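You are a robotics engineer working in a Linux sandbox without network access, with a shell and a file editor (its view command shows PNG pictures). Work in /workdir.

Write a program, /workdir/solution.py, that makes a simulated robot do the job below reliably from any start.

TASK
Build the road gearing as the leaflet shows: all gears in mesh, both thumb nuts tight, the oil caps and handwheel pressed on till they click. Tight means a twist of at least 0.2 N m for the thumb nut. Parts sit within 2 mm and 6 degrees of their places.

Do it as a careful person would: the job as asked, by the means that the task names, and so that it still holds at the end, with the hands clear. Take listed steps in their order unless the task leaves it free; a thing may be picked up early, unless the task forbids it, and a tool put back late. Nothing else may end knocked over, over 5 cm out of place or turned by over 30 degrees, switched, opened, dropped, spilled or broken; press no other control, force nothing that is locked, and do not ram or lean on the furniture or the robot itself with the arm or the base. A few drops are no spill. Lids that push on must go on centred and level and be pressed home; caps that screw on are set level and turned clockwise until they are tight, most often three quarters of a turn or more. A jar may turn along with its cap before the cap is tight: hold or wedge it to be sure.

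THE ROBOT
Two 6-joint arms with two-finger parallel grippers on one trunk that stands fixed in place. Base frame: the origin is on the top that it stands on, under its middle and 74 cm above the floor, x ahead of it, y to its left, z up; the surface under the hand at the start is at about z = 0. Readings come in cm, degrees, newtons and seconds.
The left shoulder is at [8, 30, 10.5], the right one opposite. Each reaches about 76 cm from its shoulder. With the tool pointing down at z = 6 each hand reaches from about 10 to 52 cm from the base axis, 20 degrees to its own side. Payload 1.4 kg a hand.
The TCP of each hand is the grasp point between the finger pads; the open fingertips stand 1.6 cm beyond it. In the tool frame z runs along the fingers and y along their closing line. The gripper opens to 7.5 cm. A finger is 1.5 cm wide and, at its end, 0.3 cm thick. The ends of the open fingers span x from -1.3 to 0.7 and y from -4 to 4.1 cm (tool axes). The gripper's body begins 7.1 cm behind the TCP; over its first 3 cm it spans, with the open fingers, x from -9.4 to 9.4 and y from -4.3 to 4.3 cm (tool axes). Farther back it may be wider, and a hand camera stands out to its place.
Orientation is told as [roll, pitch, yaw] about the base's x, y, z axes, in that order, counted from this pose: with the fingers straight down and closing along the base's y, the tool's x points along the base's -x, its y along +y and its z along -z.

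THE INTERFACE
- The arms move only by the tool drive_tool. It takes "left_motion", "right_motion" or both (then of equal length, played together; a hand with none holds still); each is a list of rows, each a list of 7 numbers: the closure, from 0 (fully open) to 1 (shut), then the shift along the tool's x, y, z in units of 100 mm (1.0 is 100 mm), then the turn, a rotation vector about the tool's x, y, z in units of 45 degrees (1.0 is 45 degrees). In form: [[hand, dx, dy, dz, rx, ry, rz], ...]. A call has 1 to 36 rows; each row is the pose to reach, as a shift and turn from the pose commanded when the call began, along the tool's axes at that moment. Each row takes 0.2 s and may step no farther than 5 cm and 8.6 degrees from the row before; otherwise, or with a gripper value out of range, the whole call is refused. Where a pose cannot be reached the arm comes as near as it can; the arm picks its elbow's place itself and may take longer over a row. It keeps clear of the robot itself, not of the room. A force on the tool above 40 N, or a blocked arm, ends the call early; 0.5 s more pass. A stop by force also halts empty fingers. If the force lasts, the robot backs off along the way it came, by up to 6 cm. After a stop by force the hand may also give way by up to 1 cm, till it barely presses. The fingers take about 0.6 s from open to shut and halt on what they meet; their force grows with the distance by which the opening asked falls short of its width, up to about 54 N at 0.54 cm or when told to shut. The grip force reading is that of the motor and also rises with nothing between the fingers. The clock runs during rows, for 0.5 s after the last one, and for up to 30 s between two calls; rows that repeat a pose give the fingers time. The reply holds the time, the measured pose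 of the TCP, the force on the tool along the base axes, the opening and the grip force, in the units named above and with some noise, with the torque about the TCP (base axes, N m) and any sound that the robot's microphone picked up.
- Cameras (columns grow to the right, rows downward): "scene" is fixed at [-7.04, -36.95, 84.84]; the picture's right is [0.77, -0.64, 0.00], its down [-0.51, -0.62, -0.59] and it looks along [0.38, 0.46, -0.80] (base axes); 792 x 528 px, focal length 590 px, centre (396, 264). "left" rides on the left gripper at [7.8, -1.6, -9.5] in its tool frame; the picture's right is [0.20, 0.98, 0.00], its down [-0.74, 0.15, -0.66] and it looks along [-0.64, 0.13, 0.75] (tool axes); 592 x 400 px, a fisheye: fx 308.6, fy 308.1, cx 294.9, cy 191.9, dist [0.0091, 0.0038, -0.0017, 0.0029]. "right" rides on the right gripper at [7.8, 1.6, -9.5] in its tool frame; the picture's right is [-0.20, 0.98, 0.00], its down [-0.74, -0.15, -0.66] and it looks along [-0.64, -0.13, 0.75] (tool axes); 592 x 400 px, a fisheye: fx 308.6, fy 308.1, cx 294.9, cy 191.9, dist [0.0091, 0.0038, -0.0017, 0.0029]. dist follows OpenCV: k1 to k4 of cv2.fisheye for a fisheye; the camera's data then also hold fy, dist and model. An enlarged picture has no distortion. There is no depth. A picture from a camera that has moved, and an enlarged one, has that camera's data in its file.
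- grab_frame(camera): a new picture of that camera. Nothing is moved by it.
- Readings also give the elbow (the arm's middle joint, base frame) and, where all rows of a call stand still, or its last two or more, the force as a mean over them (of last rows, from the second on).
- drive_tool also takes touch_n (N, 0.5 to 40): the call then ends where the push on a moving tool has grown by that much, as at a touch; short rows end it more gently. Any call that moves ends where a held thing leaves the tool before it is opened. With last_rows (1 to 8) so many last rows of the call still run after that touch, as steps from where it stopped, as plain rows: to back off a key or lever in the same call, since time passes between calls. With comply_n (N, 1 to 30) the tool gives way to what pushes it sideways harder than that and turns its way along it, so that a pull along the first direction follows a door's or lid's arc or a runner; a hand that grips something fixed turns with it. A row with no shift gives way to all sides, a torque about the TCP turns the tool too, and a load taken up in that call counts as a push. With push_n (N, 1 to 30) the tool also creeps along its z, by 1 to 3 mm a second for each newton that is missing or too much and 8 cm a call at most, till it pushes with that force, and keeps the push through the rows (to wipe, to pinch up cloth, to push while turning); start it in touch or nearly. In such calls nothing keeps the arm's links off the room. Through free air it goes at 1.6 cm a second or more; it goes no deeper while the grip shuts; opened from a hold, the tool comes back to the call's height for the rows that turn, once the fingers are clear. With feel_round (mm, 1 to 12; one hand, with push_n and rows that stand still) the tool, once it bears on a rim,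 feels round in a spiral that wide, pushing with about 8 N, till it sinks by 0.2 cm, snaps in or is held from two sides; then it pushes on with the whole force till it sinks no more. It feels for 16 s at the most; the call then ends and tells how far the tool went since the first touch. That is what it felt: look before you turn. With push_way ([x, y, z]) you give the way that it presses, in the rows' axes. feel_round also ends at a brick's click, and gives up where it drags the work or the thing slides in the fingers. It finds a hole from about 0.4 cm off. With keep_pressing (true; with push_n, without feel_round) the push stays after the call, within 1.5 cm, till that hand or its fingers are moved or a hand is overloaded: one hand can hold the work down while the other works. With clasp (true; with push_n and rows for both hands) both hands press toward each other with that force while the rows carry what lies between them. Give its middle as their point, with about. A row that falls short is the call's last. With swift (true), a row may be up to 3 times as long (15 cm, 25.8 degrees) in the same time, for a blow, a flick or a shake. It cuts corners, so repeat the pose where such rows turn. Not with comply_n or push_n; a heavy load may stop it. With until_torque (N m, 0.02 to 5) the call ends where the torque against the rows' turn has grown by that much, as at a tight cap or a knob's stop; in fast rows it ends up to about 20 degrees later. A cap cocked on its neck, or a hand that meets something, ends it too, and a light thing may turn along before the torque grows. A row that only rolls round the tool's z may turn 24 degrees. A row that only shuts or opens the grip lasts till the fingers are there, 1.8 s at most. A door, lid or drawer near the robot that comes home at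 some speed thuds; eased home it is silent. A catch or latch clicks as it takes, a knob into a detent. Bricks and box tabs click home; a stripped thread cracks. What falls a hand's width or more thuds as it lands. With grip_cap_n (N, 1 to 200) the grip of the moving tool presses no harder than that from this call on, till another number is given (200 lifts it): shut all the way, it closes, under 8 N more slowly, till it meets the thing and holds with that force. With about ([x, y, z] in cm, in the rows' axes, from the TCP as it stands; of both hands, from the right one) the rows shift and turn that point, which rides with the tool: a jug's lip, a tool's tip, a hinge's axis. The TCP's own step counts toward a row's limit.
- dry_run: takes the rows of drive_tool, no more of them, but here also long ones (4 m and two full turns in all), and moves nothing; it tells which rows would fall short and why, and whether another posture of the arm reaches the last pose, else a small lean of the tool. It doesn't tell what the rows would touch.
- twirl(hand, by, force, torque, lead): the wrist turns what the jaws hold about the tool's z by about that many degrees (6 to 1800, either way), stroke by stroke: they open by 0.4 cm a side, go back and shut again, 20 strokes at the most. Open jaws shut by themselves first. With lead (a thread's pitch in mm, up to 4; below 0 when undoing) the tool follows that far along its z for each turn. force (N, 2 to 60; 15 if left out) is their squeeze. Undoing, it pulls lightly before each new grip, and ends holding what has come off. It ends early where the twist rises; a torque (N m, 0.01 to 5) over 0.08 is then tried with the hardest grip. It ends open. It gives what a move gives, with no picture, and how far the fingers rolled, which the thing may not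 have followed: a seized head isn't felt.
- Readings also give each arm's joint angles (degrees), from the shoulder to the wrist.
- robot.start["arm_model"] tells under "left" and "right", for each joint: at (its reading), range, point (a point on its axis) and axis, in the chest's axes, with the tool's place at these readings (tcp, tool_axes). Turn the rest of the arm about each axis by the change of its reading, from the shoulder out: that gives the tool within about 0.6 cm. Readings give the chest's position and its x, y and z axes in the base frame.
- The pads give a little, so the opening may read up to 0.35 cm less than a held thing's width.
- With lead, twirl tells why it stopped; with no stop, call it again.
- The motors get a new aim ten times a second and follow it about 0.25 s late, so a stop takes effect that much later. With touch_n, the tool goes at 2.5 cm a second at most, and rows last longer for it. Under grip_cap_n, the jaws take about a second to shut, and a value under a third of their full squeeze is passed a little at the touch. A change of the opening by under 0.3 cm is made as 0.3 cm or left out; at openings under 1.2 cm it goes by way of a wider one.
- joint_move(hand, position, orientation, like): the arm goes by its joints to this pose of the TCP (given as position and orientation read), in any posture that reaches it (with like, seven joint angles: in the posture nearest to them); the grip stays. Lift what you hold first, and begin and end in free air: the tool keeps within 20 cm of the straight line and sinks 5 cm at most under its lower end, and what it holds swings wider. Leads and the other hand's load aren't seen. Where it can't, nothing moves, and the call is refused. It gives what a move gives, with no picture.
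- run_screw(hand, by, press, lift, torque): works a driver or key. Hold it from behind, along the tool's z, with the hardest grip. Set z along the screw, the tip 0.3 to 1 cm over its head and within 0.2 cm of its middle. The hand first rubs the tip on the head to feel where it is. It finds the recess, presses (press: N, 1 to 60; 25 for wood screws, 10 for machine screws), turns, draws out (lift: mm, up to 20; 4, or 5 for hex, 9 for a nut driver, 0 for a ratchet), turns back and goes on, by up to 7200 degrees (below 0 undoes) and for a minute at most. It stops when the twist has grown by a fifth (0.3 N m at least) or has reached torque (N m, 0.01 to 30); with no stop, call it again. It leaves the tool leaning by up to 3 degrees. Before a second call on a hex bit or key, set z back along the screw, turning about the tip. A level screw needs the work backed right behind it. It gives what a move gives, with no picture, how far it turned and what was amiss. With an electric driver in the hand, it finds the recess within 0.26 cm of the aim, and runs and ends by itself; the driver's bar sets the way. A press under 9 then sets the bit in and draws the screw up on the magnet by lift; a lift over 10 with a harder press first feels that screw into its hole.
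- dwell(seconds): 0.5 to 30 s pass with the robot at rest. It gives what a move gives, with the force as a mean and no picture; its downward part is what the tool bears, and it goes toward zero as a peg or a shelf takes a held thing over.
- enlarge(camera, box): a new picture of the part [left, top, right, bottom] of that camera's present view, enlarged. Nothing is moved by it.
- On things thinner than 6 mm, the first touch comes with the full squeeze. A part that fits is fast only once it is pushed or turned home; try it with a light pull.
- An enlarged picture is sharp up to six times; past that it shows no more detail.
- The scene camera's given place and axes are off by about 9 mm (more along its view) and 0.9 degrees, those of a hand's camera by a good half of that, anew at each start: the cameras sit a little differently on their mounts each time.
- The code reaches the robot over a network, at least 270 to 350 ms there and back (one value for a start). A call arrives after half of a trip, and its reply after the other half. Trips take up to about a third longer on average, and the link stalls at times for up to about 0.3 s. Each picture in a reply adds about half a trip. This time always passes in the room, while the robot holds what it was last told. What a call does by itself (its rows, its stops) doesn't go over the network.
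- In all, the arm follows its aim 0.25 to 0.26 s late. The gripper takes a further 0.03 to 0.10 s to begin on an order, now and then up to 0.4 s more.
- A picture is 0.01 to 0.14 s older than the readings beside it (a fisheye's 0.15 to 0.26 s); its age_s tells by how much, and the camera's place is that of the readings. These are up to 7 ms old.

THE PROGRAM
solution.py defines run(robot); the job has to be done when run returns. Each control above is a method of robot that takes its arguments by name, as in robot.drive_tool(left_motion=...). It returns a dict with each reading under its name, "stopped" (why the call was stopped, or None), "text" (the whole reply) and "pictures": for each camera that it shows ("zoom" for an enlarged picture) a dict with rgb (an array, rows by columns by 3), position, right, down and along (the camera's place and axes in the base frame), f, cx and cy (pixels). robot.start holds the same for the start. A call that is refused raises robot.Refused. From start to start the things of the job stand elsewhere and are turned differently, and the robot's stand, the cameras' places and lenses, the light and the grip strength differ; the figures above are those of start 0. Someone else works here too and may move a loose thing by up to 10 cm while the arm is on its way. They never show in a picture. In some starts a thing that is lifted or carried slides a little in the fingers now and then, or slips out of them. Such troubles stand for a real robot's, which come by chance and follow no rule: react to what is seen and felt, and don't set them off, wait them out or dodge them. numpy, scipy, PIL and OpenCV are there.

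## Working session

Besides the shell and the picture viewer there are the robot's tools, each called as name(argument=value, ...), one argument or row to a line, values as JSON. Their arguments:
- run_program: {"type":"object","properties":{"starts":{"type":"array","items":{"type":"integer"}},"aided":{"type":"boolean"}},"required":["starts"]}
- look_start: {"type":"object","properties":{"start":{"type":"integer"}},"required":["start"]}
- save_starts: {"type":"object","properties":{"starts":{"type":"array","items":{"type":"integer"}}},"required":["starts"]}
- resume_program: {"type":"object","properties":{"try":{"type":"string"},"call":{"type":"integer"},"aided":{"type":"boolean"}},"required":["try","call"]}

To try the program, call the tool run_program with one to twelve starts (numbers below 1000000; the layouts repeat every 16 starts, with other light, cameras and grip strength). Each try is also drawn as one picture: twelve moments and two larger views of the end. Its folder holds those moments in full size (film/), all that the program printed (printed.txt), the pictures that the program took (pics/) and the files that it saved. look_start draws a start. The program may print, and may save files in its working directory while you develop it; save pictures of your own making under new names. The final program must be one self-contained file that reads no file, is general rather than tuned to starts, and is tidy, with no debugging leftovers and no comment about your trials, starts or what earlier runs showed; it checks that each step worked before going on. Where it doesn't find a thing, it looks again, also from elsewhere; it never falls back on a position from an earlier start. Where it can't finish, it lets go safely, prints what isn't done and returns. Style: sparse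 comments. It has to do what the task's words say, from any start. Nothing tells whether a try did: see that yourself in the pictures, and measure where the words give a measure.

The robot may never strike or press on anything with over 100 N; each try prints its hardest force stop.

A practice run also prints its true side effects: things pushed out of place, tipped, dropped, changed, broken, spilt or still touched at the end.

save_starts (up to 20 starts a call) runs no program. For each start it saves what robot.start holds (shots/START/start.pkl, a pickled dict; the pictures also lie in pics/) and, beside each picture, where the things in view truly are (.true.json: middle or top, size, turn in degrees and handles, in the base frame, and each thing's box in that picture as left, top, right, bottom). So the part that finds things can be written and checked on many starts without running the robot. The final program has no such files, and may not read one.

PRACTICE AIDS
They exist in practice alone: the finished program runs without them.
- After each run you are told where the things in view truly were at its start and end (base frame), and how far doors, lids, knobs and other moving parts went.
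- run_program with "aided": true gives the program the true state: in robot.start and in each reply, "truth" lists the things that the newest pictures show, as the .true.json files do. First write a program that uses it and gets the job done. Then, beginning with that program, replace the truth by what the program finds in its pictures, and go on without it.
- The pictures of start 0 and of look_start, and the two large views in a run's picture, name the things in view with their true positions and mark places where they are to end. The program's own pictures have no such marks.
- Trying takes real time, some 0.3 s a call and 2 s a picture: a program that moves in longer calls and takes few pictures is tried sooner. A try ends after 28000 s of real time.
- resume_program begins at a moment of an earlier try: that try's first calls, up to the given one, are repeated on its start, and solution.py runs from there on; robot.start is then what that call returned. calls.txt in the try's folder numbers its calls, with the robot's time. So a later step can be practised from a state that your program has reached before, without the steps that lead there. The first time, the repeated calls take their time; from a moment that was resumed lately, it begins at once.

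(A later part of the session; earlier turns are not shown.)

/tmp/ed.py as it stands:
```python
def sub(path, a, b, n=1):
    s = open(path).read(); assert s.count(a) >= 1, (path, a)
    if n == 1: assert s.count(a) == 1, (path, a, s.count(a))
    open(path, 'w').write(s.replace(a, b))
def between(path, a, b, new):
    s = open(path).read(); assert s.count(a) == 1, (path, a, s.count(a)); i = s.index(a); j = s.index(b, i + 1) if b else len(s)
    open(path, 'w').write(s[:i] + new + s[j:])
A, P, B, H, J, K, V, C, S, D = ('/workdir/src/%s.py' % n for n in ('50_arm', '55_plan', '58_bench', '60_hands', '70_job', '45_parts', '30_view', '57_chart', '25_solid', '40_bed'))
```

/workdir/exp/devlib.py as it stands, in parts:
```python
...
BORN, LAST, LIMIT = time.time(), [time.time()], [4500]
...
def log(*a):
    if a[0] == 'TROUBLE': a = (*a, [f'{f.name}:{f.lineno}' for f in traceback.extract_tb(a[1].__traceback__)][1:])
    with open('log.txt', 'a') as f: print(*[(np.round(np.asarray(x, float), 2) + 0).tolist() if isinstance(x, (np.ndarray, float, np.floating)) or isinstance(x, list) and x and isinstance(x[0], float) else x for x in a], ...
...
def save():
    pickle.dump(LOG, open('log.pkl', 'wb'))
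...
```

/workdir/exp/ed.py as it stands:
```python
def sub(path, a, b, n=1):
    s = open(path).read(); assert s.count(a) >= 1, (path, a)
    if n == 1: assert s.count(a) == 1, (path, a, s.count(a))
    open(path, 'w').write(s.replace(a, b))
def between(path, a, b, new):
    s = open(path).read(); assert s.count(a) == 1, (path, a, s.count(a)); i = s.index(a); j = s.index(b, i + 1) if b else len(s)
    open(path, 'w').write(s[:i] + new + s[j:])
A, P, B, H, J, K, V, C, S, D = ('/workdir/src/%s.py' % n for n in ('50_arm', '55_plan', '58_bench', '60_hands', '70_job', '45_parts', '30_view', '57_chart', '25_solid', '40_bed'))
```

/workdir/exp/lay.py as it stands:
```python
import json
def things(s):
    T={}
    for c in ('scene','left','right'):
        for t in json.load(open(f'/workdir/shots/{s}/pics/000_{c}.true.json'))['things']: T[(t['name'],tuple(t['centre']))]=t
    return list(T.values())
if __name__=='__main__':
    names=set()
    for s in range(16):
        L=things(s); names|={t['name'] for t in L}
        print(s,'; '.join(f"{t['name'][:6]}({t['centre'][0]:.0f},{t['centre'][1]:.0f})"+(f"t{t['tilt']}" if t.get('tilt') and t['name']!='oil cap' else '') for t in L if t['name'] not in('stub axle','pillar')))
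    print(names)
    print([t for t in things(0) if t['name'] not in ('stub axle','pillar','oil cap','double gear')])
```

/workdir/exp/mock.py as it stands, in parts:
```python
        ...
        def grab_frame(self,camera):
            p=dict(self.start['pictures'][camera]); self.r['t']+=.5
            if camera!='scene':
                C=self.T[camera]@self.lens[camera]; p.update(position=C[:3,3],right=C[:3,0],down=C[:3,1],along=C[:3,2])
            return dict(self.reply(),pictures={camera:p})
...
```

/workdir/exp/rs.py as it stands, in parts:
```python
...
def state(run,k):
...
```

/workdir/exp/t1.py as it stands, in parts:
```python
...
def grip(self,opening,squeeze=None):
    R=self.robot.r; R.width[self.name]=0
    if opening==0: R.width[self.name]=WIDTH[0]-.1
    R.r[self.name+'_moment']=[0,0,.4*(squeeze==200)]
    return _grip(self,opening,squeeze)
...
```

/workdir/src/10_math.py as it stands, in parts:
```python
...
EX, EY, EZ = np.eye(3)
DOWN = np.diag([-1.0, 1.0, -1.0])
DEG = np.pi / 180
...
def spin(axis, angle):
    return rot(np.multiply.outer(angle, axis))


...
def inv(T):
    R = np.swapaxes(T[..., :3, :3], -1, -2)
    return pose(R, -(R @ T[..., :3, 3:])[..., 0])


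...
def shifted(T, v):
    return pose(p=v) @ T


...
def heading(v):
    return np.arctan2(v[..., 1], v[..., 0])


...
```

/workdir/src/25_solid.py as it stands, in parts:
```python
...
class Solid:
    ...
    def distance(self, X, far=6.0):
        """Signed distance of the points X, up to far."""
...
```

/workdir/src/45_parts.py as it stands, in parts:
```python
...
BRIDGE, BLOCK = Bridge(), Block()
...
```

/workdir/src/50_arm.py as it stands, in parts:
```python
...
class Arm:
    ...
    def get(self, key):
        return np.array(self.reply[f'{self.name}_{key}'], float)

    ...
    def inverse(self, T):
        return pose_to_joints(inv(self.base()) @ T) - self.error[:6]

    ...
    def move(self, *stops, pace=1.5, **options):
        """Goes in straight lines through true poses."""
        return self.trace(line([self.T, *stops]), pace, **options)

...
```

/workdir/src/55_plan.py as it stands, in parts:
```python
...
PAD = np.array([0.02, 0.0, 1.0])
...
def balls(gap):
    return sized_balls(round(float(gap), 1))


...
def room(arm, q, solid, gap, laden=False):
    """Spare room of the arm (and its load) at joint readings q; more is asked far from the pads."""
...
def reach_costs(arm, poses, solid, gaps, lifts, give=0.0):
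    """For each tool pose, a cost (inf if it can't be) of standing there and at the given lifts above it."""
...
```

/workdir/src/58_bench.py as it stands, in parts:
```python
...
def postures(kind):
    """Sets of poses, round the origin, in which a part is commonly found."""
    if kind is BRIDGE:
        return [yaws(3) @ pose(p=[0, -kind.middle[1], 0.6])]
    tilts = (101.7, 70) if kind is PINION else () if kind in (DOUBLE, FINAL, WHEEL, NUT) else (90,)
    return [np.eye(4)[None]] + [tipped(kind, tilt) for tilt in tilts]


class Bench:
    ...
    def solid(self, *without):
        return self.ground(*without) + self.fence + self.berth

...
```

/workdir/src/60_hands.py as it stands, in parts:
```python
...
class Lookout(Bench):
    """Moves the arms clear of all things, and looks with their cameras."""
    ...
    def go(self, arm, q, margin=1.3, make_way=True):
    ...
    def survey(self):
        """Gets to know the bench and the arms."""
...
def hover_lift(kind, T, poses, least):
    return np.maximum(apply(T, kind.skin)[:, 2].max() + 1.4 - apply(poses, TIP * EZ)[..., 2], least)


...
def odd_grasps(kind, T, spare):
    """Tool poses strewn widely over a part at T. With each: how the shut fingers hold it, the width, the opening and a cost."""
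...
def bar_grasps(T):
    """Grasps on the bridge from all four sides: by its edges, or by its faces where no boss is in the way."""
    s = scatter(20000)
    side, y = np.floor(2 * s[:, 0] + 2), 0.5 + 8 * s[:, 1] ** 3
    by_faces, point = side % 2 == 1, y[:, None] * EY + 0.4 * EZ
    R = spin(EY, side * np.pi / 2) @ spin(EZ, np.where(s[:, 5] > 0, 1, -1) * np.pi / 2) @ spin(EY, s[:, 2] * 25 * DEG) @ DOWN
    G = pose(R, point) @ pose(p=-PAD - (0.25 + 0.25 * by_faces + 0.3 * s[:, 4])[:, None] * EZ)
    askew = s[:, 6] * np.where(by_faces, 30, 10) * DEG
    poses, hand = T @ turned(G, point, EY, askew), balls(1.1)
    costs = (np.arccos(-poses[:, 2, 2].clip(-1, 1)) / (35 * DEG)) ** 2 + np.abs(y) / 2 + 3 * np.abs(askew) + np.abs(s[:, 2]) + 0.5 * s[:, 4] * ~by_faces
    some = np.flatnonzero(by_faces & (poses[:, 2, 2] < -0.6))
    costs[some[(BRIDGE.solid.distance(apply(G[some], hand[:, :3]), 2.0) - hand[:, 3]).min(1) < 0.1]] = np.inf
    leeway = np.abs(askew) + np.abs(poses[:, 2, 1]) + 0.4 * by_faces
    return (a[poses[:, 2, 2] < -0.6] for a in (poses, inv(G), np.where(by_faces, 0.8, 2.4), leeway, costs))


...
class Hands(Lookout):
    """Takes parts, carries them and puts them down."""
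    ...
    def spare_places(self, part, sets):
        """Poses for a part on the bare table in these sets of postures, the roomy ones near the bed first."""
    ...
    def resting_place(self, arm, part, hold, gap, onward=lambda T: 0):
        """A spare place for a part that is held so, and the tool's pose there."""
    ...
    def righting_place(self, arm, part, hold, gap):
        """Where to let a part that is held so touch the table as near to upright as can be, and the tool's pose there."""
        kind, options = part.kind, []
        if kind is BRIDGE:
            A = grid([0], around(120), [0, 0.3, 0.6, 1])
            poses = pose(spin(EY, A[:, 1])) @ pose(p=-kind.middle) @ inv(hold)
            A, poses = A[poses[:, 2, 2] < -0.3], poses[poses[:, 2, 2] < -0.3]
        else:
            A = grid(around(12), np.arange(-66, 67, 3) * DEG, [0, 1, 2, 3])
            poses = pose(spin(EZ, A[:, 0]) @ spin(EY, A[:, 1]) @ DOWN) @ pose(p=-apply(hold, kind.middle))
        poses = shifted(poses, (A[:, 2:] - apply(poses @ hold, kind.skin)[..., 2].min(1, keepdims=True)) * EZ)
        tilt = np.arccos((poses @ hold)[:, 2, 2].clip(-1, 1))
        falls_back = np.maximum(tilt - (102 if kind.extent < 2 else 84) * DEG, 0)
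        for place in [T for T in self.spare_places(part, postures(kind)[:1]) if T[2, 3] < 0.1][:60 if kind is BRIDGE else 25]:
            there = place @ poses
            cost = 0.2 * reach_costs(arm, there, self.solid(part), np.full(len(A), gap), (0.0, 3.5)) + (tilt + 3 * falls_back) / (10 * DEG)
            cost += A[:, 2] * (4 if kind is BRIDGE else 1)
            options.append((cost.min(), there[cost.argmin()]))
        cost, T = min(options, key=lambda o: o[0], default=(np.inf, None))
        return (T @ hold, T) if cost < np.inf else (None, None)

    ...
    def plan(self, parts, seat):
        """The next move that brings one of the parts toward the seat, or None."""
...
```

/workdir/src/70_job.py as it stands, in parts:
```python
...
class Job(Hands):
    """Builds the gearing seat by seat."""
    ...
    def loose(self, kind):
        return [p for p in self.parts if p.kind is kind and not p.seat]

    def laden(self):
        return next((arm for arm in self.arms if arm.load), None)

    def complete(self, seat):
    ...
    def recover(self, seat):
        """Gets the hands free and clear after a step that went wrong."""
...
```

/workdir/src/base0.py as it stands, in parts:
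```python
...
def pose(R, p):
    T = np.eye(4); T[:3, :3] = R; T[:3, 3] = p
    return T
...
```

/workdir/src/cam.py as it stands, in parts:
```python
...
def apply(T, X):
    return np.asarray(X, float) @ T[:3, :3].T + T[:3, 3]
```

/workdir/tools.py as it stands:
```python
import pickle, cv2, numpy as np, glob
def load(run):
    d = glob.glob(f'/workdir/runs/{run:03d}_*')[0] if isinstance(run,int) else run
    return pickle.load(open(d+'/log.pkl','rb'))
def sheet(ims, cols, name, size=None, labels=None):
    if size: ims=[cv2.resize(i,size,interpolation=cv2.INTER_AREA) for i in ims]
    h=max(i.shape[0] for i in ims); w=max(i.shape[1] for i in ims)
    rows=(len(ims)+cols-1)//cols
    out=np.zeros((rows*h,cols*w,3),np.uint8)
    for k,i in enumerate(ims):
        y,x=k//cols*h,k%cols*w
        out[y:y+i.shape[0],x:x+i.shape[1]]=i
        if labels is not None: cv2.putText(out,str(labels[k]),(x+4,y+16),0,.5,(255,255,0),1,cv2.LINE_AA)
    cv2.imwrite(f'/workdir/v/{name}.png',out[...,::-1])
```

```bash
cd /workdir && cat > exp/g6.py <<'EOF'
# bridge drop practice
class Got(BaseException): pass
def truth(job):
    t = job.robot.grab_frame(camera='scene').get('truth') or []; y0 = min((9.4, 4.4, -.6), key=lambda y: abs(y + job.arms[0].station[1, 3]))
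    return [(np.round(np.add(x['centre'], [-25.5, -y0 - .05, 0]), 1).tolist(), x['yaw'], x.get('tilt'), x.get('foot_top_z')) for x in t if 'bridge' in x['name']]
def insert(self, plan): raise Got
Job.insert = insert
_examine = Lookout.examine
def examine(self, kind, *a):
    t = time.time(); r = _examine(self, kind, *a); log('   TRUTH', truth(self), 'real', round(time.time() - t), [heading(p.T[:3, 1]) / DEG for p in self.parts if p.kind is BRIDGE]); return r
Lookout.examine = examine
_righting = Hands.righting_place; WRONG = [0]
def righting_place(self, arm, part, hold, gap):
    if WRONG[0] and gap < 1.5:
        F = pose(spin(EY, np.pi), 0.8 * EZ); WRONG[0] -= 1; log('WRONG WAY')
        goal, T = _righting(self, arm, part, hold @ F, gap)
        return (None, None) if goal is None else (T @ hold, T)
    return _righting(self, arm, part, hold, gap)
Hands.righting_place = righting_place
def drop(job, rng, how):
    arm = job.laden()
    for _ in range(300):
        if how == 'side':
            P = job.spare_places(arm.load, postures(BRIDGE)); P = [T for T in P if T[2, 3] < .1][rng.integers(20)]
            G = shifted(P, 3.5 * EZ) @ pose(spin(EY, rng.choice([-1, 1]) * rng.uniform(55, 75) * DEG))
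        elif how == 'edge': G = pose(spin(EZ, rng.uniform(-25, 25) * DEG) @ spin(EY, rng.uniform(-40, 40) * DEG), [rng.choice([-1, 1]) * rng.uniform(4.5, 8), rng.uniform(-6, 6), rng.uniform(7, 11)])
        else: G = pose(spin(EZ, rng.uniform(-60, 60) * DEG), [rng.uniform(-2, 6), rng.uniform(-4, 4), 11.5])
        T = G @ inv(arm.hold)
        if reach_costs(arm, T[None], job.solid(), np.array([5.0]), (0.0, 2.0))[0] < np.inf and room(arm, arm.inverse(T)[None], job.solid(), arm.gap, True)[0] > .3: break
    job.go(arm, arm.inverse(T)); log('DROP', how, G[:3, 3], heading(G[:3, 1]) / DEG, np.arccos(G[2, 2]) / DEG)
    part, arm.load = arm.load, None; arm.grip(5.0)
    if how == 'side': arm.move(arm.T @ pose(p=-2.5 * EZ), learn=0)
    arm.load = part; job.recover(job.seats[11]); log('   TRUTH', truth(job))
def build(self):
    if self.cells is None: self.survey()
    rng = np.random.default_rng(int(abs(self.robot.start['left_position'][0]) * 1000) + 1); LIMIT[0] = 3000
    for k, how in enumerate(CASES + [None]):
        try: self.complete(self.seats[11])
        except Got: log('GOT', k, 't', self.robot.t)
        except Trouble: log('GAVE UP', traceback.format_exc()); return
        save()
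        if how: WRONG[0] = how == 'flip'; drop(self, rng, how.replace('flip', 'side'))
Job.build = build
CASES = ['side', 'flip', 'edge', 'over', 'edge']
EOF
cat > exp/g7.py <<'EOF'
import sys, time
sys.path.insert(0,'/workdir/exp')
from rs import *
job=state('029_start232',11); part=job.loose(BRIDGE)[0]; seat=job.seats[11]
for name,T in dict(side=pose(spin(EZ,.05)@spin(EY,np.pi/2),[7.2,-.6,1.2]), side2=pose(spin(EZ,-.6)@spin(EY,-np.pi/2),[-9.7,2.2,1.2]), down=pose(spin(EZ,.05)@spin(EY,np.pi),[-10,0,1.48]), lean=pose(spin(EZ,.05)@spin(EY,.8),[6.3,0,1])).items():
    part.T=T; part.sure=True; t=time.time(); p=job.plan([part],seat)
    print(name, round(time.time()-t,1), p and (p.arm.name, p.part.kind.name, p.width, p.opening, round(p.cost,1), 'pick z',p.pick[:3,2].round(2),'place z',p.place[:3,2].round(2),'goal',p.goal[:3,3].round(1),np.arccos(p.goal[2,2])//DEG, apply(p.goal,BRIDGE.skin)[:,2].min().round(1), inv(p.hold)[:3,3].round(1)))
EOF
./py exp/g7.py
```

```text
side 0.4 None
side2 0.3 None
RESCUE 0.0 bearing bridge opening 3.2 width 2.4
down 1.9 ('left', 'bearing bridge', np.float64(2.4), np.float64(3.2), np.float64(0.2), 'pick z', array([ 0.02, -0.02, -1.  ]), 'place z', array([ 0.02,  0.93, -0.36]), 'goal', array([10.9, 34.6,  2.4]), np.float64(110.0), np.float64(1.0), array([ 0. , -0.1, -0.7]))
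lean 0.5 None
```

```bash
cd /workdir && cat >> exp/g7.py <<'EOF'
T=pose(spin(EZ,.05)@spin(EY,np.pi/2),[7.2,-.6,1.2]); part.T=T
P,h,w,l,c=bar_grasps(T); print(len(P),(c<np.inf).sum(),np.unique(w,return_counts=True))
P,h,w,o,c=odd_grasps(BRIDGE,T,.7); print(len(P),np.sort(c)[:5].round(1), inv(h)[np.argsort(c)[:3],:3,3].round(2),o[np.argsort(c)[:3]])
lift=hover_lift(BRIDGE,T,P,2)
for arm in job.arms:
    r=reach_costs(arm,P,job.solid(part),o,(0.,lift,lift/2)); k=np.argmin(r+c); print((r<np.inf).sum()); 
    if r[k]<np.inf: print(job.resting_place(arm,part,h[k],w[k]))
EOF
./py exp/g7.py | tail -12
```

```text
side 0.4 None
side2 0.3 None
RESCUE 0.0 bearing bridge opening 3.2 width 2.4
down 1.8 ('left', 'bearing bridge', np.float64(2.4), np.float64(3.2), np.float64(0.2), 'pick z', array([ 0.02, -0.02, -1.  ]), 'place z', array([ 0.02,  0.93, -0.36]), 'goal', array([10.9, 34.6,  2.4]), np.float64(110.0), np.float64(1.0), array([ 0. , -0.1, -0.7]))
lean 0.5 None
4999 0 (array([0.8]), array([4999]))
0 [] [] []Traceback (most recent call last):
  File "/workdir/exp/g7.py", line 13, in <module>
    r=reach_costs(arm,P,job.solid(part),o,(0.,lift,lift/2)); k=np.argmin(r+c); print((r<np.inf).sum());
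                                                               ~~~~~~~~~^^^^^
    return _wrapfunc(a, 'argmin', axis=axis, out=out, **kwds)
    return bound(*args, **kwds)
ValueError: attempt to get argmin of an empty sequence
```

```bash
cd /workdir && ./py - <<'EOF'
from dev import *
hand=balls(1.1)
for pitch in (-20,-10,0,10,20):
  for back in (.2,.5,.8):
    R=spin(EY,np.pi/2)@spin(EZ,np.pi/2)@spin(EY,pitch*DEG)@DOWN
    ys=np.arange(-2,8,.25); G=pose(R,ys[:,None]*EY+.4*EZ)@pose(p=-PAD-back*EZ)
    d=(BRIDGE.solid.distance(apply(G,hand[:,:3]),2.)-hand[:,3]).min(1)
    print(pitch,back,d.max().round(2),ys[d>.1])
print(hand[:3])
EOF
```

```text
-20 0.2 -1.6 []
-20 0.5 -1.6 []
-20 0.8 -1.6 []
-10 0.2 -1.6 []
-10 0.5 -1.6 []
-10 0.8 -1.6 []
0 0.2 -1.6 []
0 0.5 -1.6 []
0 0.8 -1.6 []
10 0.2 -1.6 []
10 0.5 -1.6 []
10 0.8 -1.6 []
20 0.2 -1.6 []
20 0.5 -1.6 []
20 0.8 -1.6 []
[[-0.44 -0.7   1.45  0.15]
 [-0.44  0.7   1.45  0.15]
 [-0.13 -0.7   1.45  0.15]]
```

```bash
cd /workdir && ./py - <<'EOF'
from ed import *
sub(H,"hand[:, :3]), 2.0) - hand[:, 3]).min(1) < 0.1]] = np.inf","hand[:, :3]), 4.0) - hand[:, 3]).min(1) < 0.1]] = np.inf")
EOF
./py exp/g7.py 2>&1| cut -c1-260 | head -12
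```

```text
RESCUE 0.0 bearing bridge opening 2.0 width 0.8
side 1.4 ('left', 'bearing bridge', np.float64(0.8), np.float64(2.0), np.float64(0.2), 'pick z', array([-0.,  0., -1.]), 'place z', array([-0.  ,  0.87, -0.5 ]), 'goal', array([ 7.9, 28.8,  0.9]), np.float64(30.0), np.float64(0.3), array([-1.3,  0.4,  0.4]))
RESCUE 0.0 bearing bridge opening 2.0 width 0.8
side2 1.3 ('left', 'bearing bridge', np.float64(0.8), np.float64(2.0), np.float64(0.2), 'pick z', array([-0.01,  0.06, -1.  ]), 'place z', array([ 0.84, -0.04, -0.54]), 'goal', array([16.8, 28.9,  0.7]), np.float64(33.0), np.float64(0.0), array([ 1.8, -0.1,  0
RESCUE 0.0 bearing bridge opening 3.2 width 2.4
down 1.7 ('left', 'bearing bridge', np.float64(2.4), np.float64(3.2), np.float64(0.2), 'pick z', array([ 0.02, -0.02, -1.  ]), 'place z', array([ 0.02,  0.93, -0.36]), 'goal', array([10.9, 34.6,  2.4]), np.float64(110.0), np.float64(1.0), array([ 0. , -0.1, -0
lean 1.0 None
4999 2252 (array([0.8]), array([4999]))
2252 [0.1 0.2 0.3 0.3 0.3] [[-1.34 -0.11  0.4 ]
 [-1.31  0.41  0.4 ]
 [-1.63  0.05  0.4 ]] [2. 2. 2.]
605
```

```bash
cd /workdir && ./py - <<'EOF'
from ed import *
sub(H,'''        tilt = np.arccos((poses @ hold)[:, 2, 2].clip(-1, 1))
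        falls_back = np.maximum(tilt - (102 if kind.extent < 2 else 84) * DEG, 0)
''','''        tilt = np.arccos((poses @ hold)[:, 2, 2].clip(-1, 0.75 if kind is BRIDGE else 1))
        falls_back = np.maximum(tilt - (120 if kind is BRIDGE else 102 if kind.extent < 2 else 84) * DEG, 0)
''')
EOF
./py exp/g7.py 2>&1| cut -c1-260 | grep -E "^(side|down)"; ./py exp/t1.py 0 4 2>&1 | tail -3; ./mk exp/full.py exp/g6.py
```

```text
side 1.4 ('left', 'bearing bridge', np.float64(0.8), np.float64(2.0), np.float64(0.2), 'pick z', array([-0.,  0., -1.]), 'place z', array([ 0.71,  0.  , -0.71]), 'goal', array([19.7,  2.1,  0.8]), np.float64(45.0), np.float64(0.0), array([-1.3,  0.4,  0.4]))
side2 1.3 ('left', 'bearing bridge', np.float64(0.8), np.float64(2.0), np.float64(0.2), 'pick z', array([-0.01,  0.06, -1.  ]), 'place z', array([ 0.78, -0.04, -0.63]), 'goal', array([19.7, 10.9,  0.8]), np.float64(39.0), np.float64(-0.0), array([ 1.8, -0.1,  
down 1.6 ('left', 'bearing bridge', np.float64(2.4), np.float64(3.2), np.float64(0.2), 'pick z', array([ 0.02, -0.02, -1.  ]), 'place z', array([ 0.02,  0.93, -0.36]), 'goal', array([10.9, 34.6,  2.4]), np.float64(110.0), np.float64(1.0), array([ 0. , -0.1, -0
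== start 4 1
Traceback (most recent call last):
relays 0
```

run_program(
  starts=[2,4,5,9],
  aided=true,
)

```text
start 2: the program ran to its end; ended at 628 s after 243 calls; force stops 0; side effects: gears bridge is still touched; picture: runs/035_start2/film.png
truly, at the start (base frame, cm): stub axle middle [34.5, -11.8, 3.7], turned -90.0 degrees; stub axle middle [34.5, -16.0, 3.7], turned -90.0 degrees; stub axle middle [34.5, -20.2, 3.7], turned -90.0 degrees; pinion shaft middle [24.5, -27.8, 4.1], turned -153.0 degrees; short spacer middle [43.7, 9.4, 0.5], turned -33.0 degrees; tall spacer middle [44.9, 21.2, 1.0], turned 1.0 degrees; double gear middle [20.4, 38.0, 1.6], turned 101.0 degrees; double gear middle [30.7, 48.0, 1.6], turned 86.0 degrees; final drive gear middle [33.0, 32.1, 1.1], turned -102.0 degrees; bearing bridge middle [36.5, 9.4, 1.9], turned -90.0 degrees; pillar middle [28.5, -12.5, 4.6], turned -90.0 degrees; pillar middle [28.5, -19.5, 4.6], turned -90.0 degrees; thumb nut middle [13.1, 7.4, 0.7], turned -59.0 degrees; thumb nut middle [4.4, 8.0, 0.7], turned 102.0 degrees; oil cap middle [34.4, -28.8, 0.9], turned 65.0 degrees; oil cap middle [49.6, -14.2, 0.9], turned 4.0 degrees
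truly, at the end (base frame, cm): stub axle middle [34.5, -11.8, 3.7], turned -90.0 degrees; stub axle middle [34.5, -16.0, 3.7], turned -90.0 degrees; stub axle middle [34.5, -20.2, 3.7], turned -90.0 degrees; pinion shaft middle [24.5, -27.8, 4.1], turned -153.0 degrees; short spacer middle [43.7, 9.4, 0.5], turned -33.0 degrees; tall spacer middle [44.9, 21.2, 1.0], turned 1.0 degrees; double gear middle [20.4, 38.0, 1.6], turned 101.0 degrees; double gear middle [30.7, 48.0, 1.6], turned 86.0 degrees; final drive gear middle [33.0, 32.1, 1.1], turned -102.0 degrees; bearing bridge middle [16.9, 10.5, 3.2], turned -93.0 degrees; pillar middle [28.5, -12.5, 4.6], turned -90.0 degrees; pillar middle [28.5, -19.5, 4.6], turned -90.0 degrees; thumb nut middle [13.1, 7.4, 0.7], turned -59.0 degrees; thumb nut middle [4.4, 8.0, 0.7], turned 102.0 degrees; oil cap middle [34.4, -28.8, 0.9], turned 65.0 degrees; oil cap middle [49.6, -14.2, 0.9], turned 4.0 degrees

start 4: the program ran to its end; ended at 885 s after 327 calls; force stops 0; side effects: gears bridge is still touched; picture: runs/035_start4/film.png
truly, at the start (base frame, cm): stub axle middle [34.5, -21.8, 3.7], turned -90.0 degrees; stub axle middle [34.5, -26.0, 3.7], turned -90.0 degrees; stub axle middle [34.5, -30.2, 3.7], turned -90.0 degrees; pinion shaft middle [48.5, -37.0, 4.1], turned 177.0 degrees; short spacer middle [42.1, 11.5, 0.5], turned 158.0 degrees; tall spacer middle [23.6, -18.5, 1.0], turned -4.0 degrees; double gear middle [11.8, 16.5, 1.6], turned 51.0 degrees; double gear middle [33.7, 22.7, 1.6], turned 109.0 degrees; final drive gear middle [44.4, 19.5, 1.1], turned -100.0 degrees; bearing bridge middle [36.5, -0.6, 1.9], turned -90.0 degrees; pillar middle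 [28.5, -22.5, 4.6], turned -90.0 degrees; pillar middle [28.5, -29.5, 4.6], turned -90.0 degrees; thumb nut middle [13.2, -1.5, 0.7], turned -68.0 degrees; thumb nut middle [15.1, -22.1, 0.7], turned -16.0 degrees; oil cap middle [34.0, -17.1, 0.9], turned 3.0 degrees; oil cap middle [13.3, -29.6, 0.9], turned -10.0 degrees
truly, at the end (base frame, cm): stub axle middle [34.5, -21.8, 3.7], turned -90.0 degrees; stub axle middle [34.5, -26.0, 3.7], turned -90.0 degrees; stub axle middle [34.5, -30.2, 3.7], turned -90.0 degrees; pinion shaft middle [48.5, -37.0, 4.1], turned 177.0 degrees; short spacer middle [42.1, 11.5, 0.5], turned 158.0 degrees; tall spacer middle [23.6, -18.5, 1.0], turned -4.0 degrees; double gear middle [11.8, 16.5, 1.6], turned 51.0 degrees; double gear middle [33.7, 22.7, 1.6], turned 109.0 degrees; final drive gear middle [44.4, 19.5, 1.1], turned -100.0 degrees; bearing bridge middle [35.8, -6.0, 3.7], turned -105.0 degrees; pillar middle [28.5, -22.5, 4.6], turned -90.0 degrees; pillar middle [28.5, -29.5, 4.6], turned -90.0 degrees; thumb nut middle [13.2, -1.5, 0.7], turned -68.0 degrees; thumb nut middle [15.1, -22.1, 0.7], turned -16.0 degrees; oil cap middle [34.0, -16.9, 0.8], turned 93.0 degrees; oil cap middle [13.3, -29.6, 0.9], turned -10.0 degrees

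start 5: the program ran to its end; ended at 786 s after 311 calls; force stops 0; side effects: gears bridge is still touched; picture: runs/035_start5/film.png
truly, at the start (base frame, cm): stub axle middle [34.5, -16.8, 3.7], turned -90.0 degrees; stub axle middle [34.5, -21.0, 3.7], turned -90.0 degrees; stub axle middle [34.5, -25.2, 3.7], turned -90.0 degrees; pinion shaft middle [22.7, -32.9, 4.1], turned 169.0 degrees; short spacer middle [44.9, -8.4, 0.5], turned 18.0 degrees; tall spacer middle [21.9, 25.6, 1.0], turned 52.0 degrees; double gear middle [30.5, 29.3, 1.6], turned 104.0 degrees; double gear middle [43.9, 14.5, 1.6], turned -77.0 degrees; final drive gear middle [46.3, 31.9, 1.1], turned 24.0 degrees; bearing bridge middle [36.5, 4.4, 1.9], turned -90.0 degrees; pillar middle [28.5, -17.5, 4.6], turned -90.0 degrees; pillar middle [28.5, -24.5, 4.6], turned -90.0 degrees; thumb nut middle [43.4, -39.2, 0.7], turned 67.0 degrees; thumb nut middle [5.3, -10.5, 0.7], turned 90.0 degrees; oil cap middle [18.4, 11.1, 0.9], turned -3.0 degrees; oil cap middle [15.8, -13.0, 0.9], turned 92.0 degrees
truly, at the end (base frame, cm): stub axle middle [34.5, -16.8, 3.7], turned -90.0 degrees; stub axle middle [34.5, -21.0, 3.7], turned -90.0 degrees; stub axle middle [34.5, -25.2, 3.7], turned -90.0 degrees; pinion shaft middle [22.7, -32.9, 4.1], turned 169.0 degrees; short spacer middle [44.9, -8.4, 0.5], turned 18.0 degrees; tall spacer middle [21.9, 25.6, 1.0], turned 52.0 degrees; double gear middle [30.5, 29.3, 1.6], turned 104.0 degrees; double gear middle [43.9, 14.5, 1.6], turned -77.0 degrees; final drive gear middle [46.3, 31.9, 1.1], turned 24.0 degrees; bearing bridge middle [50.1, 19.6, 3.0], turned 89.0 degrees; pillar middle [28.5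, -17.5, 4.6], turned -90.0 degrees; pillar middle [28.5, -24.5, 4.6], turned -90.0 degrees; thumb nut middle [43.4, -39.2, 0.7], turned 67.0 degrees; thumb nut middle [5.3, -10.5, 0.7], turned 90.0 degrees; oil cap middle [10.7, 10.1, 0.9], turned -69.0 degrees; oil cap middle [37.7, -32.5, 0.9], turned -18.0 degrees

start 9: the program ran to its end; ended at 348 s after 148 calls; force stops 0; side effects: gears bridge is still touched; picture: runs/035_start9/film.png
truly, at the start (base frame, cm): stub axle middle [34.5, -21.8, 3.7], turned -90.0 degrees; stub axle middle [34.5, -26.0, 3.7], turned -90.0 degrees; stub axle middle [34.5, -30.2, 3.7], turned -90.0 degrees; pinion shaft middle [29.8, -42.8, 4.1], turned 137.0 degrees; short spacer middle [45.6, 24.8, 0.5], turned -69.0 degrees; tall spacer middle [45.9, 1.4, 1.0], turned -157.0 degrees; double gear middle [14.3, 20.7, 1.6], turned 107.0 degrees; double gear middle [23.4, 35.3, 1.6], turned -6.0 degrees; final drive gear middle [37.6, 21.6, 1.1], turned -118.0 degrees; bearing bridge middle [36.5, -0.6, 1.9], turned -90.0 degrees; pillar middle [28.5, -22.5, 4.6], turned -90.0 degrees; pillar middle [28.5, -29.5, 4.6], turned -90.0 degrees; thumb nut middle [44.8, -4.1, 0.7], turned -60.0 degrees; thumb nut middle [14.3, -4.1, 0.7], turned -71.0 degrees; oil cap middle [41.2, -10.7, 0.9], turned -170.0 degrees; oil cap middle [18.7, -12.5, 0.9], turned -4.0 degrees
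truly, at the end (base frame, cm): stub axle middle [34.5, -21.8, 3.7], turned -90.0 degrees; stub axle middle [34.5, -26.0, 3.7], turned -90.0 degrees; stub axle middle [34.5, -30.2, 3.7], turned -90.0 degrees; pinion shaft middle [29.8, -42.8, 4.1], turned 137.0 degrees; short spacer middle [45.6, 24.8, 0.5], turned -69.0 degrees; tall spacer middle [45.9, 1.4, 1.0], turned -157.0 degrees; double gear middle [14.3, 20.7, 1.6], turned 107.0 degrees; double gear middle [23.4, 35.3, 1.6], turned -6.0 degrees; final drive gear middle [37.6, 21.6, 1.1], turned -118.0 degrees; bearing bridge middle [36.6, -1.1, 4.5], turned -89.0 degrees; pillar middle [28.5, -22.5, 4.6], turned -90.0 degrees; pillar middle [28.5, -29.5, 4.6], turned -90.0 degrees; thumb nut middle [44.8, -4.1, 0.7], turned -60.0 degrees; thumb nut middle [14.3, -4.1, 0.7], turned -71.0 degrees; oil cap middle [41.2, -10.7, 0.9], turned -170.0 degrees; oil cap middle [18.7, -12.5, 0.9], turned -4.0 degrees
```

```bash
cd /workdir && ./py exp/t1.py 4 2>&1 | tail -3; cat exp/t1.py | tail -12 | cut -c1-200; for s in 2 4 5 9; do echo == $s; grep -E "^(DROP|GOT|GAVE|EXAMINE|RELAY|MOUNT|TROUBLE|WRONG|   TRUTH|  gap|sweep|  found b|  look)|Error" runs/035_start$s/log.txt | awk '/^GOT 0/{p=1} p' | sed -E "s/bearing bridge/B/; s/ +\['[a-z_]+:[0-9]+'.*//" | cut -c1-140; done | head -120
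```

```text
== start 4 1
Traceback (most recent call last):
relays 0
def find_route(arm,goal,solid,margin=1.3):
    r=_fr(arm,goal,solid,margin)
    if r is None:
        E=np.array([arm.q,goal]); log('WHY route',arm.name,E/DEG,arm.forward(goal)[:3,3],'room',room(arm,E,solid,max(arm.gap,arm.opening),True),'own',self_room(arm,E,arm.gap),'slack',arm.slack(E)/DEG)
        Pk(open(f'/tmp/noroute_{S}.pkl','wb')).dump((arm,goal,solid,margin))
    return r
for S in map(int,sys.argv[1:]):
    open('log.txt','w').close(); t=time.time()
    try: run(make(G,S))
    except SystemExit as e: log('EXIT',e)
    os.system(f'cp log.txt /tmp/mock_{S}.txt'); print('== start',S,round(time.time()-t),flush=True)
    os.system("grep -E -A14 'TROUBLE.*Traceback|^Traceback|WATCHDOG' log.txt | grep -v '^  ' | head -5; echo relays $(grep -c RELAY log.txt); grep -E 'RESCUE|TROUBLE|EXIT|END|WHY' log.txt | uniq | hea
== 2
GOT 0 t 192.0
DROP side [20.0, 32.0, 3.5] 90.0 60.95
   TRUTH [([20.5, 31.8, 0.7], -89.0, 0, [0.0, 1.4])]
  found B [20.23, 31.7, 0.5] 1.04
EXAMINE B [20.23, 31.7, 0.5] found 1.33 [20.31, 32.05, 0.4] tilt 0.0 True
   TRUTH [([20.5, 31.8, 0.7], -89.0, 0, [0.0, 1.4])] real 46 [91.22]
MOUNT B 0.0 left cost 3.0 from [20.31, 32.05, 0.4] to [0.0, 0.0, 7.8] slant [6.0, 6.0] t 222.6
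  look [0.59] [-0.07, -0.14, -0.28]
  gap 2.38 of 2.4 force 49.7 [0.0, 0.3, 0.5]
GOT 1 t 266.9
DROP side [20.0, 32.0, 3.5] -90.0 63.5
   TRUTH [([19.5, 31.8, 0.7], 91.0, 0, [0.0, 1.4])]
  found B [19.21, 32.24, 0.55] 1.01
EXAMINE B [19.21, 32.24, 0.55] found 1.38 [19.32, 32.05, 0.4] tilt 0.0 True
   TRUTH [([19.5, 31.8, 0.7], 91.0, 0, [0.0, 1.4])] real 53 [-89.36]
MOUNT B 0.0 left cost 3.0 from [19.32, 32.05, 0.4] to [0.0, 0.0, 7.8] slant [6.0, 6.0] t 303.1
  look [0.58] [0.07, 0.0, -0.26]
  gap 2.38 of 2.4 force 50.1 [-1.1, -0.1, -0.6]
GOT 2 t 347.8
DROP edge [7.73, -6.0, 7.05] 65.26 32.1
   TRUTH [([7.8, -5.4, 2.6], -117.0, 10, [-0.1, 5.2])]
  found B [7.68, -5.65, 2.19] 0.96
EXAMINE B [7.68, -5.65, 2.19] found 1.36 [7.71, -5.38, 2.32] tilt 9.5 False
   TRUTH [([7.8, -5.4, 2.6], -117.0, 10, [-0.1, 5.2])] real 55 [62.98]
MOUNT B 0.0 left cost 1.14 from [7.71, -5.38, 2.32] to [0.0, 0.0, 7.8] slant [14.74, 6.0] t 389.6
  look [0.57] [-0.19, -0.36, -0.32]
  gap 2.41 of 2.4 force 49.7 [-1.1, 0.8, 0.0]
GOT 3 t 443.8
DROP over [2.4, 3.92, 11.5] 135.29 0.0
   TRUTH [([3.6, 3.7, 3.6], -32.0, 13, [0.0, 7.1])]
  found B [2.5, 4.16, 3.68] 0.94
EXAMINE B [2.5, 4.16, 3.68] found 1.34 [3.51, 3.74, 3.24] tilt 13.08 False
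   TRUTH [([3.6, 3.7, 3.6], -32.0, 13, [0.0, 7.1])] real 65 [148.04]
MOUNT B 0.0 left cost 2.87 from [3.51, 3.74, 3.24] to [0.0, 0.0, 7.8] slant [6.53, 12.0] t 482.9
  look [0.56] [-0.07, -0.18, -0.35]
  gap 2.38 of 2.4 force 50.0 [-0.1, 0.5, 0.1]
GOT 4 t 536.1
DROP edge [-4.79, -1.1, 10.17] 80.68 5.1
   TRUTH [([-8.3, 0.5, 0.7], -93.0, 0, [0.0, 1.4])]
  found B [-8.45, 0.36, 0.47] 1.09
EXAMINE B [-8.45, 0.36, 0.47] found 1.52 [-8.31, 0.58, 0.4] tilt 0.0 True
   TRUTH [([-8.3, 0.5, 0.7], -93.0, 0, [0.0, 1.4])] real 56 [86.86]
MOUNT B 0.0 left cost 3.27 from [-8.31, 0.58, 0.4] to [0.0, 0.0, 7.8] slant [6.0, 6.0] t 576.5
  look [0.58] [-0.23, -0.39, -0.13]
  gap 2.38 of 2.4 force 49.6 [0.3, -0.7, 0.8]
GOT 5 t 628.1
== 4
GOT 0 t 176.0
DROP side [5.0, 38.0, 3.5] 180.0 62.41
   TRUTH [([5.2, 37.8, 0.7], 2.0, 0, [0.0, 1.4])]
  found B [4.88, 37.8, 0.51] 1.13
EXAMINE B [4.88, 37.8, 0.51] found 1.25 [5.21, 37.62, 0.4] tilt 0.0 True
   TRUTH [([5.2, 37.8, 0.7], 2.0, 0, [0.0, 1.4])] real 48 [-177.84]
MOUNT B 0.0 left cost 3.09 from [5.21, 37.62, 0.4] to [0.0, 0.0, 7.8] slant [6.0, 6.0] t 213.8
  look [0.59] [-0.15, 0.41, -0.25]
  gap 2.38 of 2.4 force 58.2 [-0.9, -0.3, 1.4]
GOT 1 t 254.0
DROP side [5.0, 32.0, 3.5] -135.0 62.66
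   TRUTH [([5.3, 31.6, 0.7], 44.0, 0, [0.0, 1.4])]
  found B [1.25, 28.31, 0.52] 0.58
EXAMINE B [1.25, 28.31, 0.52] found 1.34 [5.39, 31.55, 0.4] tilt 0.0 True
   TRUTH [([5.3, 31.6, 0.7], 44.0, 0, [0.0, 1.4])] real 57 [-135.5]
MOUNT B 0.0 left cost 3.08 from [5.39, 31.55, 0.4] to [0.0, 0.0, 7.8] slant [6.0, 6.0] t 291.6
  look [0.6] [-0.06, 0.36, -0.36]
  gap 2.38 of 2.4 force 58.0 [-1.2, -0.3, 0.6]
TROUBLE the B slipped out of the fingers
  found B [4.72, 31.81, 0.43] 1.08
EXAMINE B [4.72, 31.81, 0.43] found 1.28 [4.91, 31.83, 0.4] tilt 0.0 True
   TRUTH [([5.0, 31.6, 0.7], 44.0, 0, [0.0, 1.4])] real 49 [-135.76]
MOUNT B 0.0 left cost 3.08 from [4.91, 31.83, 0.4] to [0.0, 0.0, 7.8] slant [6.0, 6.0] t 355.8
  look [0.59] [0.06, 0.11, -0.34]
  gap 2.38 of 2.4 force 58.1 [0.2, 0.0, 1.0]
GOT 2 t 396.3
DROP edge [6.28, 5.42, 10.79] 114.41 38.73
   TRUTH [([13.7, 10.0, 1.5], -79.0, 120, [-0.3, 3.3])]
EXAMINE B [15.36, 2.56, 0.51] found 0.88 [13.99, 10.03, 1.7] tilt 117.1 False
   TRUTH [([13.7, 10.0, 1.5], -79.0, 120, [-0.3, 3.3])] real 41 [99.99]
RELAY B 0.0 left cost 1.48 from [13.99, 10.03, 1.7] to [4.88, 32.27, 0.8] slant [3.94, 48.0] t 426.8
  look [0.47] [-0.69, 1.97, -0.74]
  gap 2.45 of 0.8 force 1.0 [-3.9, 1.2, 3.2]
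TROUBLE the fingers missed the B
  found B [13.61, 9.97, 1.73] 0.88
EXAMINE B [13.61, 9.97, 1.73] found 1.1 [13.74, 10.04, 1.36] tilt 155.5 False
   TRUTH [([13.6, 10.0, 1.1], -84.0, 155, [-0.1, 2.2])] real 57 [95.44]
RELAY B 0.0 left cost 3.17 from [13.74, 10.04, 1.36] to [7.88, 40.63, 2.41] slant [22.34, 69.77] t 486.0
  look [0.63] [-0.06, -0.04, -0.29]
  gap 2.42 of 2.4 force 58.4 [2.6, -1.4, 1.4]
EXAMINE B [7.92, 41.08, 2.26] found 1.21 [7.68, 42.47, 0.4] tilt 0.0 True
   TRUTH [([7.7, 42.2, 0.7], 0.0, 180, [0.0, 1.4])] real 49 [179.97]
MOUNT B 0.0 left cost 3.08 from [7.68, 42.47, 0.4] to [0.0, 0.0, 7.8] slant [6.0, 6.0] t 578.3
  look [0.47] [-0.29, -0.05, 0.22]
  gap 2.38 of 2.4 force 58.0 [0.6, 0.5, 2.1]
GOT 3 t 615.7
DROP over [0.51, 0.87, 11.5] 109.05 0.0
   TRUTH [([1.1, 0.6, 4.3], -67.0, 162, [1.9, 6.7])]
  found B [2.04, -0.45, 3.56] 0.9
EXAMINE B [2.04, -0.45, 3.56] found 0.88 [1.22, 0.71, 4.53] tilt 162.18 False
   TRUTH [([1.1, 0.6, 4.3], -67.0, 162, [1.9, 6.7])] real 46 [-67.65]
RELAY B 0.0 left cost 0.73 from [1.22, 0.71, 4.53] to [8.12, 40.63, 2.41] slant [16.91, 69.47] t 644.2
  look [0.55] [0.05, -0.39, -0.78]
  gap 2.5 of 2.4 force 57.4 [0.8, -1.5, 3.5]
TROUBLE the B slipped out of the fingers
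  found B [-5.95, 0.08, 2.91] 1.03
EXAMINE B [-5.95, 0.08, 2.91] found 1.39 [-5.48, -0.57, 2.8] tilt 16.89 False
   TRUTH [([-5.6, -0.6, 3.0], -59.0, 17, [-0.1, 6.2])] real 49 [121.39]
MOUNT B 0.0 right cost 2.59 from [-5.48, -0.57, 2.8] to [0.0, 0.0, 7.8] slant [14.75, 12.0] t 735.5
  look [0.55] [0.01, 0.28, -0.23]
  gap 2.37 of 2.4 force 57.6 [-0.6, -0.1, 1.1]
GOT 4 t 795.2
DROP edge [4.92, -4.32, 9.02] 83.92 23.28
   TRUTH [([10.6, -5.2, 1.3], -105.0, 177, [0.0, 2.6])]
  found B [10.67, -5.08, 1.33] 0.93
EXAMINE B [10.67, -5.08, 1.33] found 1.3 [10.55, -5.26, 1.51] tilt 3.5 False
   TRUTH [([10.6, -5.2, 1.3], -105.0, 177, [0.0, 2.6])] real 54 [74.77]
MOUNT B 0.0 right cost 1.23 from [10.55, -5.26, 1.51] to [0.0, 0.0, 7.8] slant [2.53, 6.0] t 834.1
  look [0.52] [-0.24, -0.15, -0.76]
  gap 2.38 of 2.4 force 58.0 [0.1, 0.2, 1.5]
GOT 5 t 885.0
== 5
```

```bash
cd /workdir && cp -r src bak/src_j && wc -l src/*.py exp/devlib.py exp/full.py && tail -15 /tmp/mock_4.txt && cat exp/full.py
```

```text
   126 src/10_math.py
    44 src/20_kin.py
    96 src/25_solid.py
   204 src/30_view.py
    52 src/40_bed.py
   236 src/45_parts.py
   270 src/50_arm.py
   197 src/55_plan.py
    77 src/57_chart.py
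   309 src/58_bench.py
   191 src/59_stray.py
   718 src/60_hands.py
   355 src/70_job.py
    48 src/base0.py
    62 src/cam.py
    56 src/kin0.py
    59 exp/devlib.py
    26 exp/full.py
  3126 total
    job.build(); checkpoint(job, 'end')
    ~~~~~~~~~^^
  File "/workdir/solution.py", line 3002, in build
    if how: WRONG[0] = how == 'flip'; drop(self, rng, how.replace('flip', 'side'))
                                      ~~~~^^^^^^^^^^^^^^^^^^^^^^^^^^^^^^^^^^^^^^^^
  File "/workdir/solution.py", line 2993, in drop
    arm.load = part; job.recover(job.seats[11]); log('   TRUTH', truth(job))
                                                                 ~~~~~^^^^^
  File "/workdir/exp/t1.py", line 13, in truth
    L=_things(s); y0=max(t['centre'][1] for t in L if t['name']=='pillar')+21.95 if sum(t['name']=='pillar' for t in L)==2 else {5:4.4}.get(s,-.6 if s in(4,6,9,11,14,15) else 9.4)
  File "/workdir/exp/lay.py", line 5, in things
    for t in json.load(open(f'/workdir/shots/{s}/pics/000_{c}.true.json'))['things']: T[(t['name'],tuple(t['centre']))]=t
                       ~~~~^^^^^^^^^^^^^^^^^^^^^^^^^^^^^^^^^^^^^^^^^^^^^^
FileNotFoundError: [Errno 2] No such file or directory: '/workdir/shots/<__main__.Job object at 0x7f0179804c20>/pics/000_scene.true.json'

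def inventory(job): log('PARTS', [(p.kind.name, p.centre.round(1).tolist(), 'lies' if lies(p.kind, p.T) else '') for p in job.parts if not p.seat], 'missing', [k.name for k in job.missing()])
_complete = Job.complete
def complete(self, seat):
    k = self.seats.index(seat); checkpoint(self, k)
    if k == 0: inventory(self)
    _complete(self, seat)
Job.complete = complete
def resumed(robot):
    lines = [l.split() for l in open('/workdir/resume.txt') if l.strip()]
    path = min(lines, key=lambda l: abs(float(l[1]) - robot.start['t']) if len(l) > 1 else 0)[0]
    job = restore(robot, path); robot.n = job.calls
    robot.start = dict(pickle.load(open(os.path.dirname(path) + '/start.pkl', 'rb')))
    pickle.dump(robot.start, open('start.pkl', 'wb'))
    return job
def run(robot):
    robot = Counted(robot)
    try:
        if robot.start.get('t', 0) > 5:
            job = resumed(robot)
        else:
            job = Job(robot); pickle.dump({k: v for k, v in robot.start.items()}, open('start.pkl', 'wb'))
        JOB[0] = job
        job.build(); checkpoint(job, 'end')
        log('END', 'ALL DONE' if all(s.done for s in job.seats) else 'NOT DONE', 't', robot.t, 'calls', robot.n)
    except Exception: log(traceback.format_exc())
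    save(); signal.setitimer(signal.ITIMER_REAL, 0)
```

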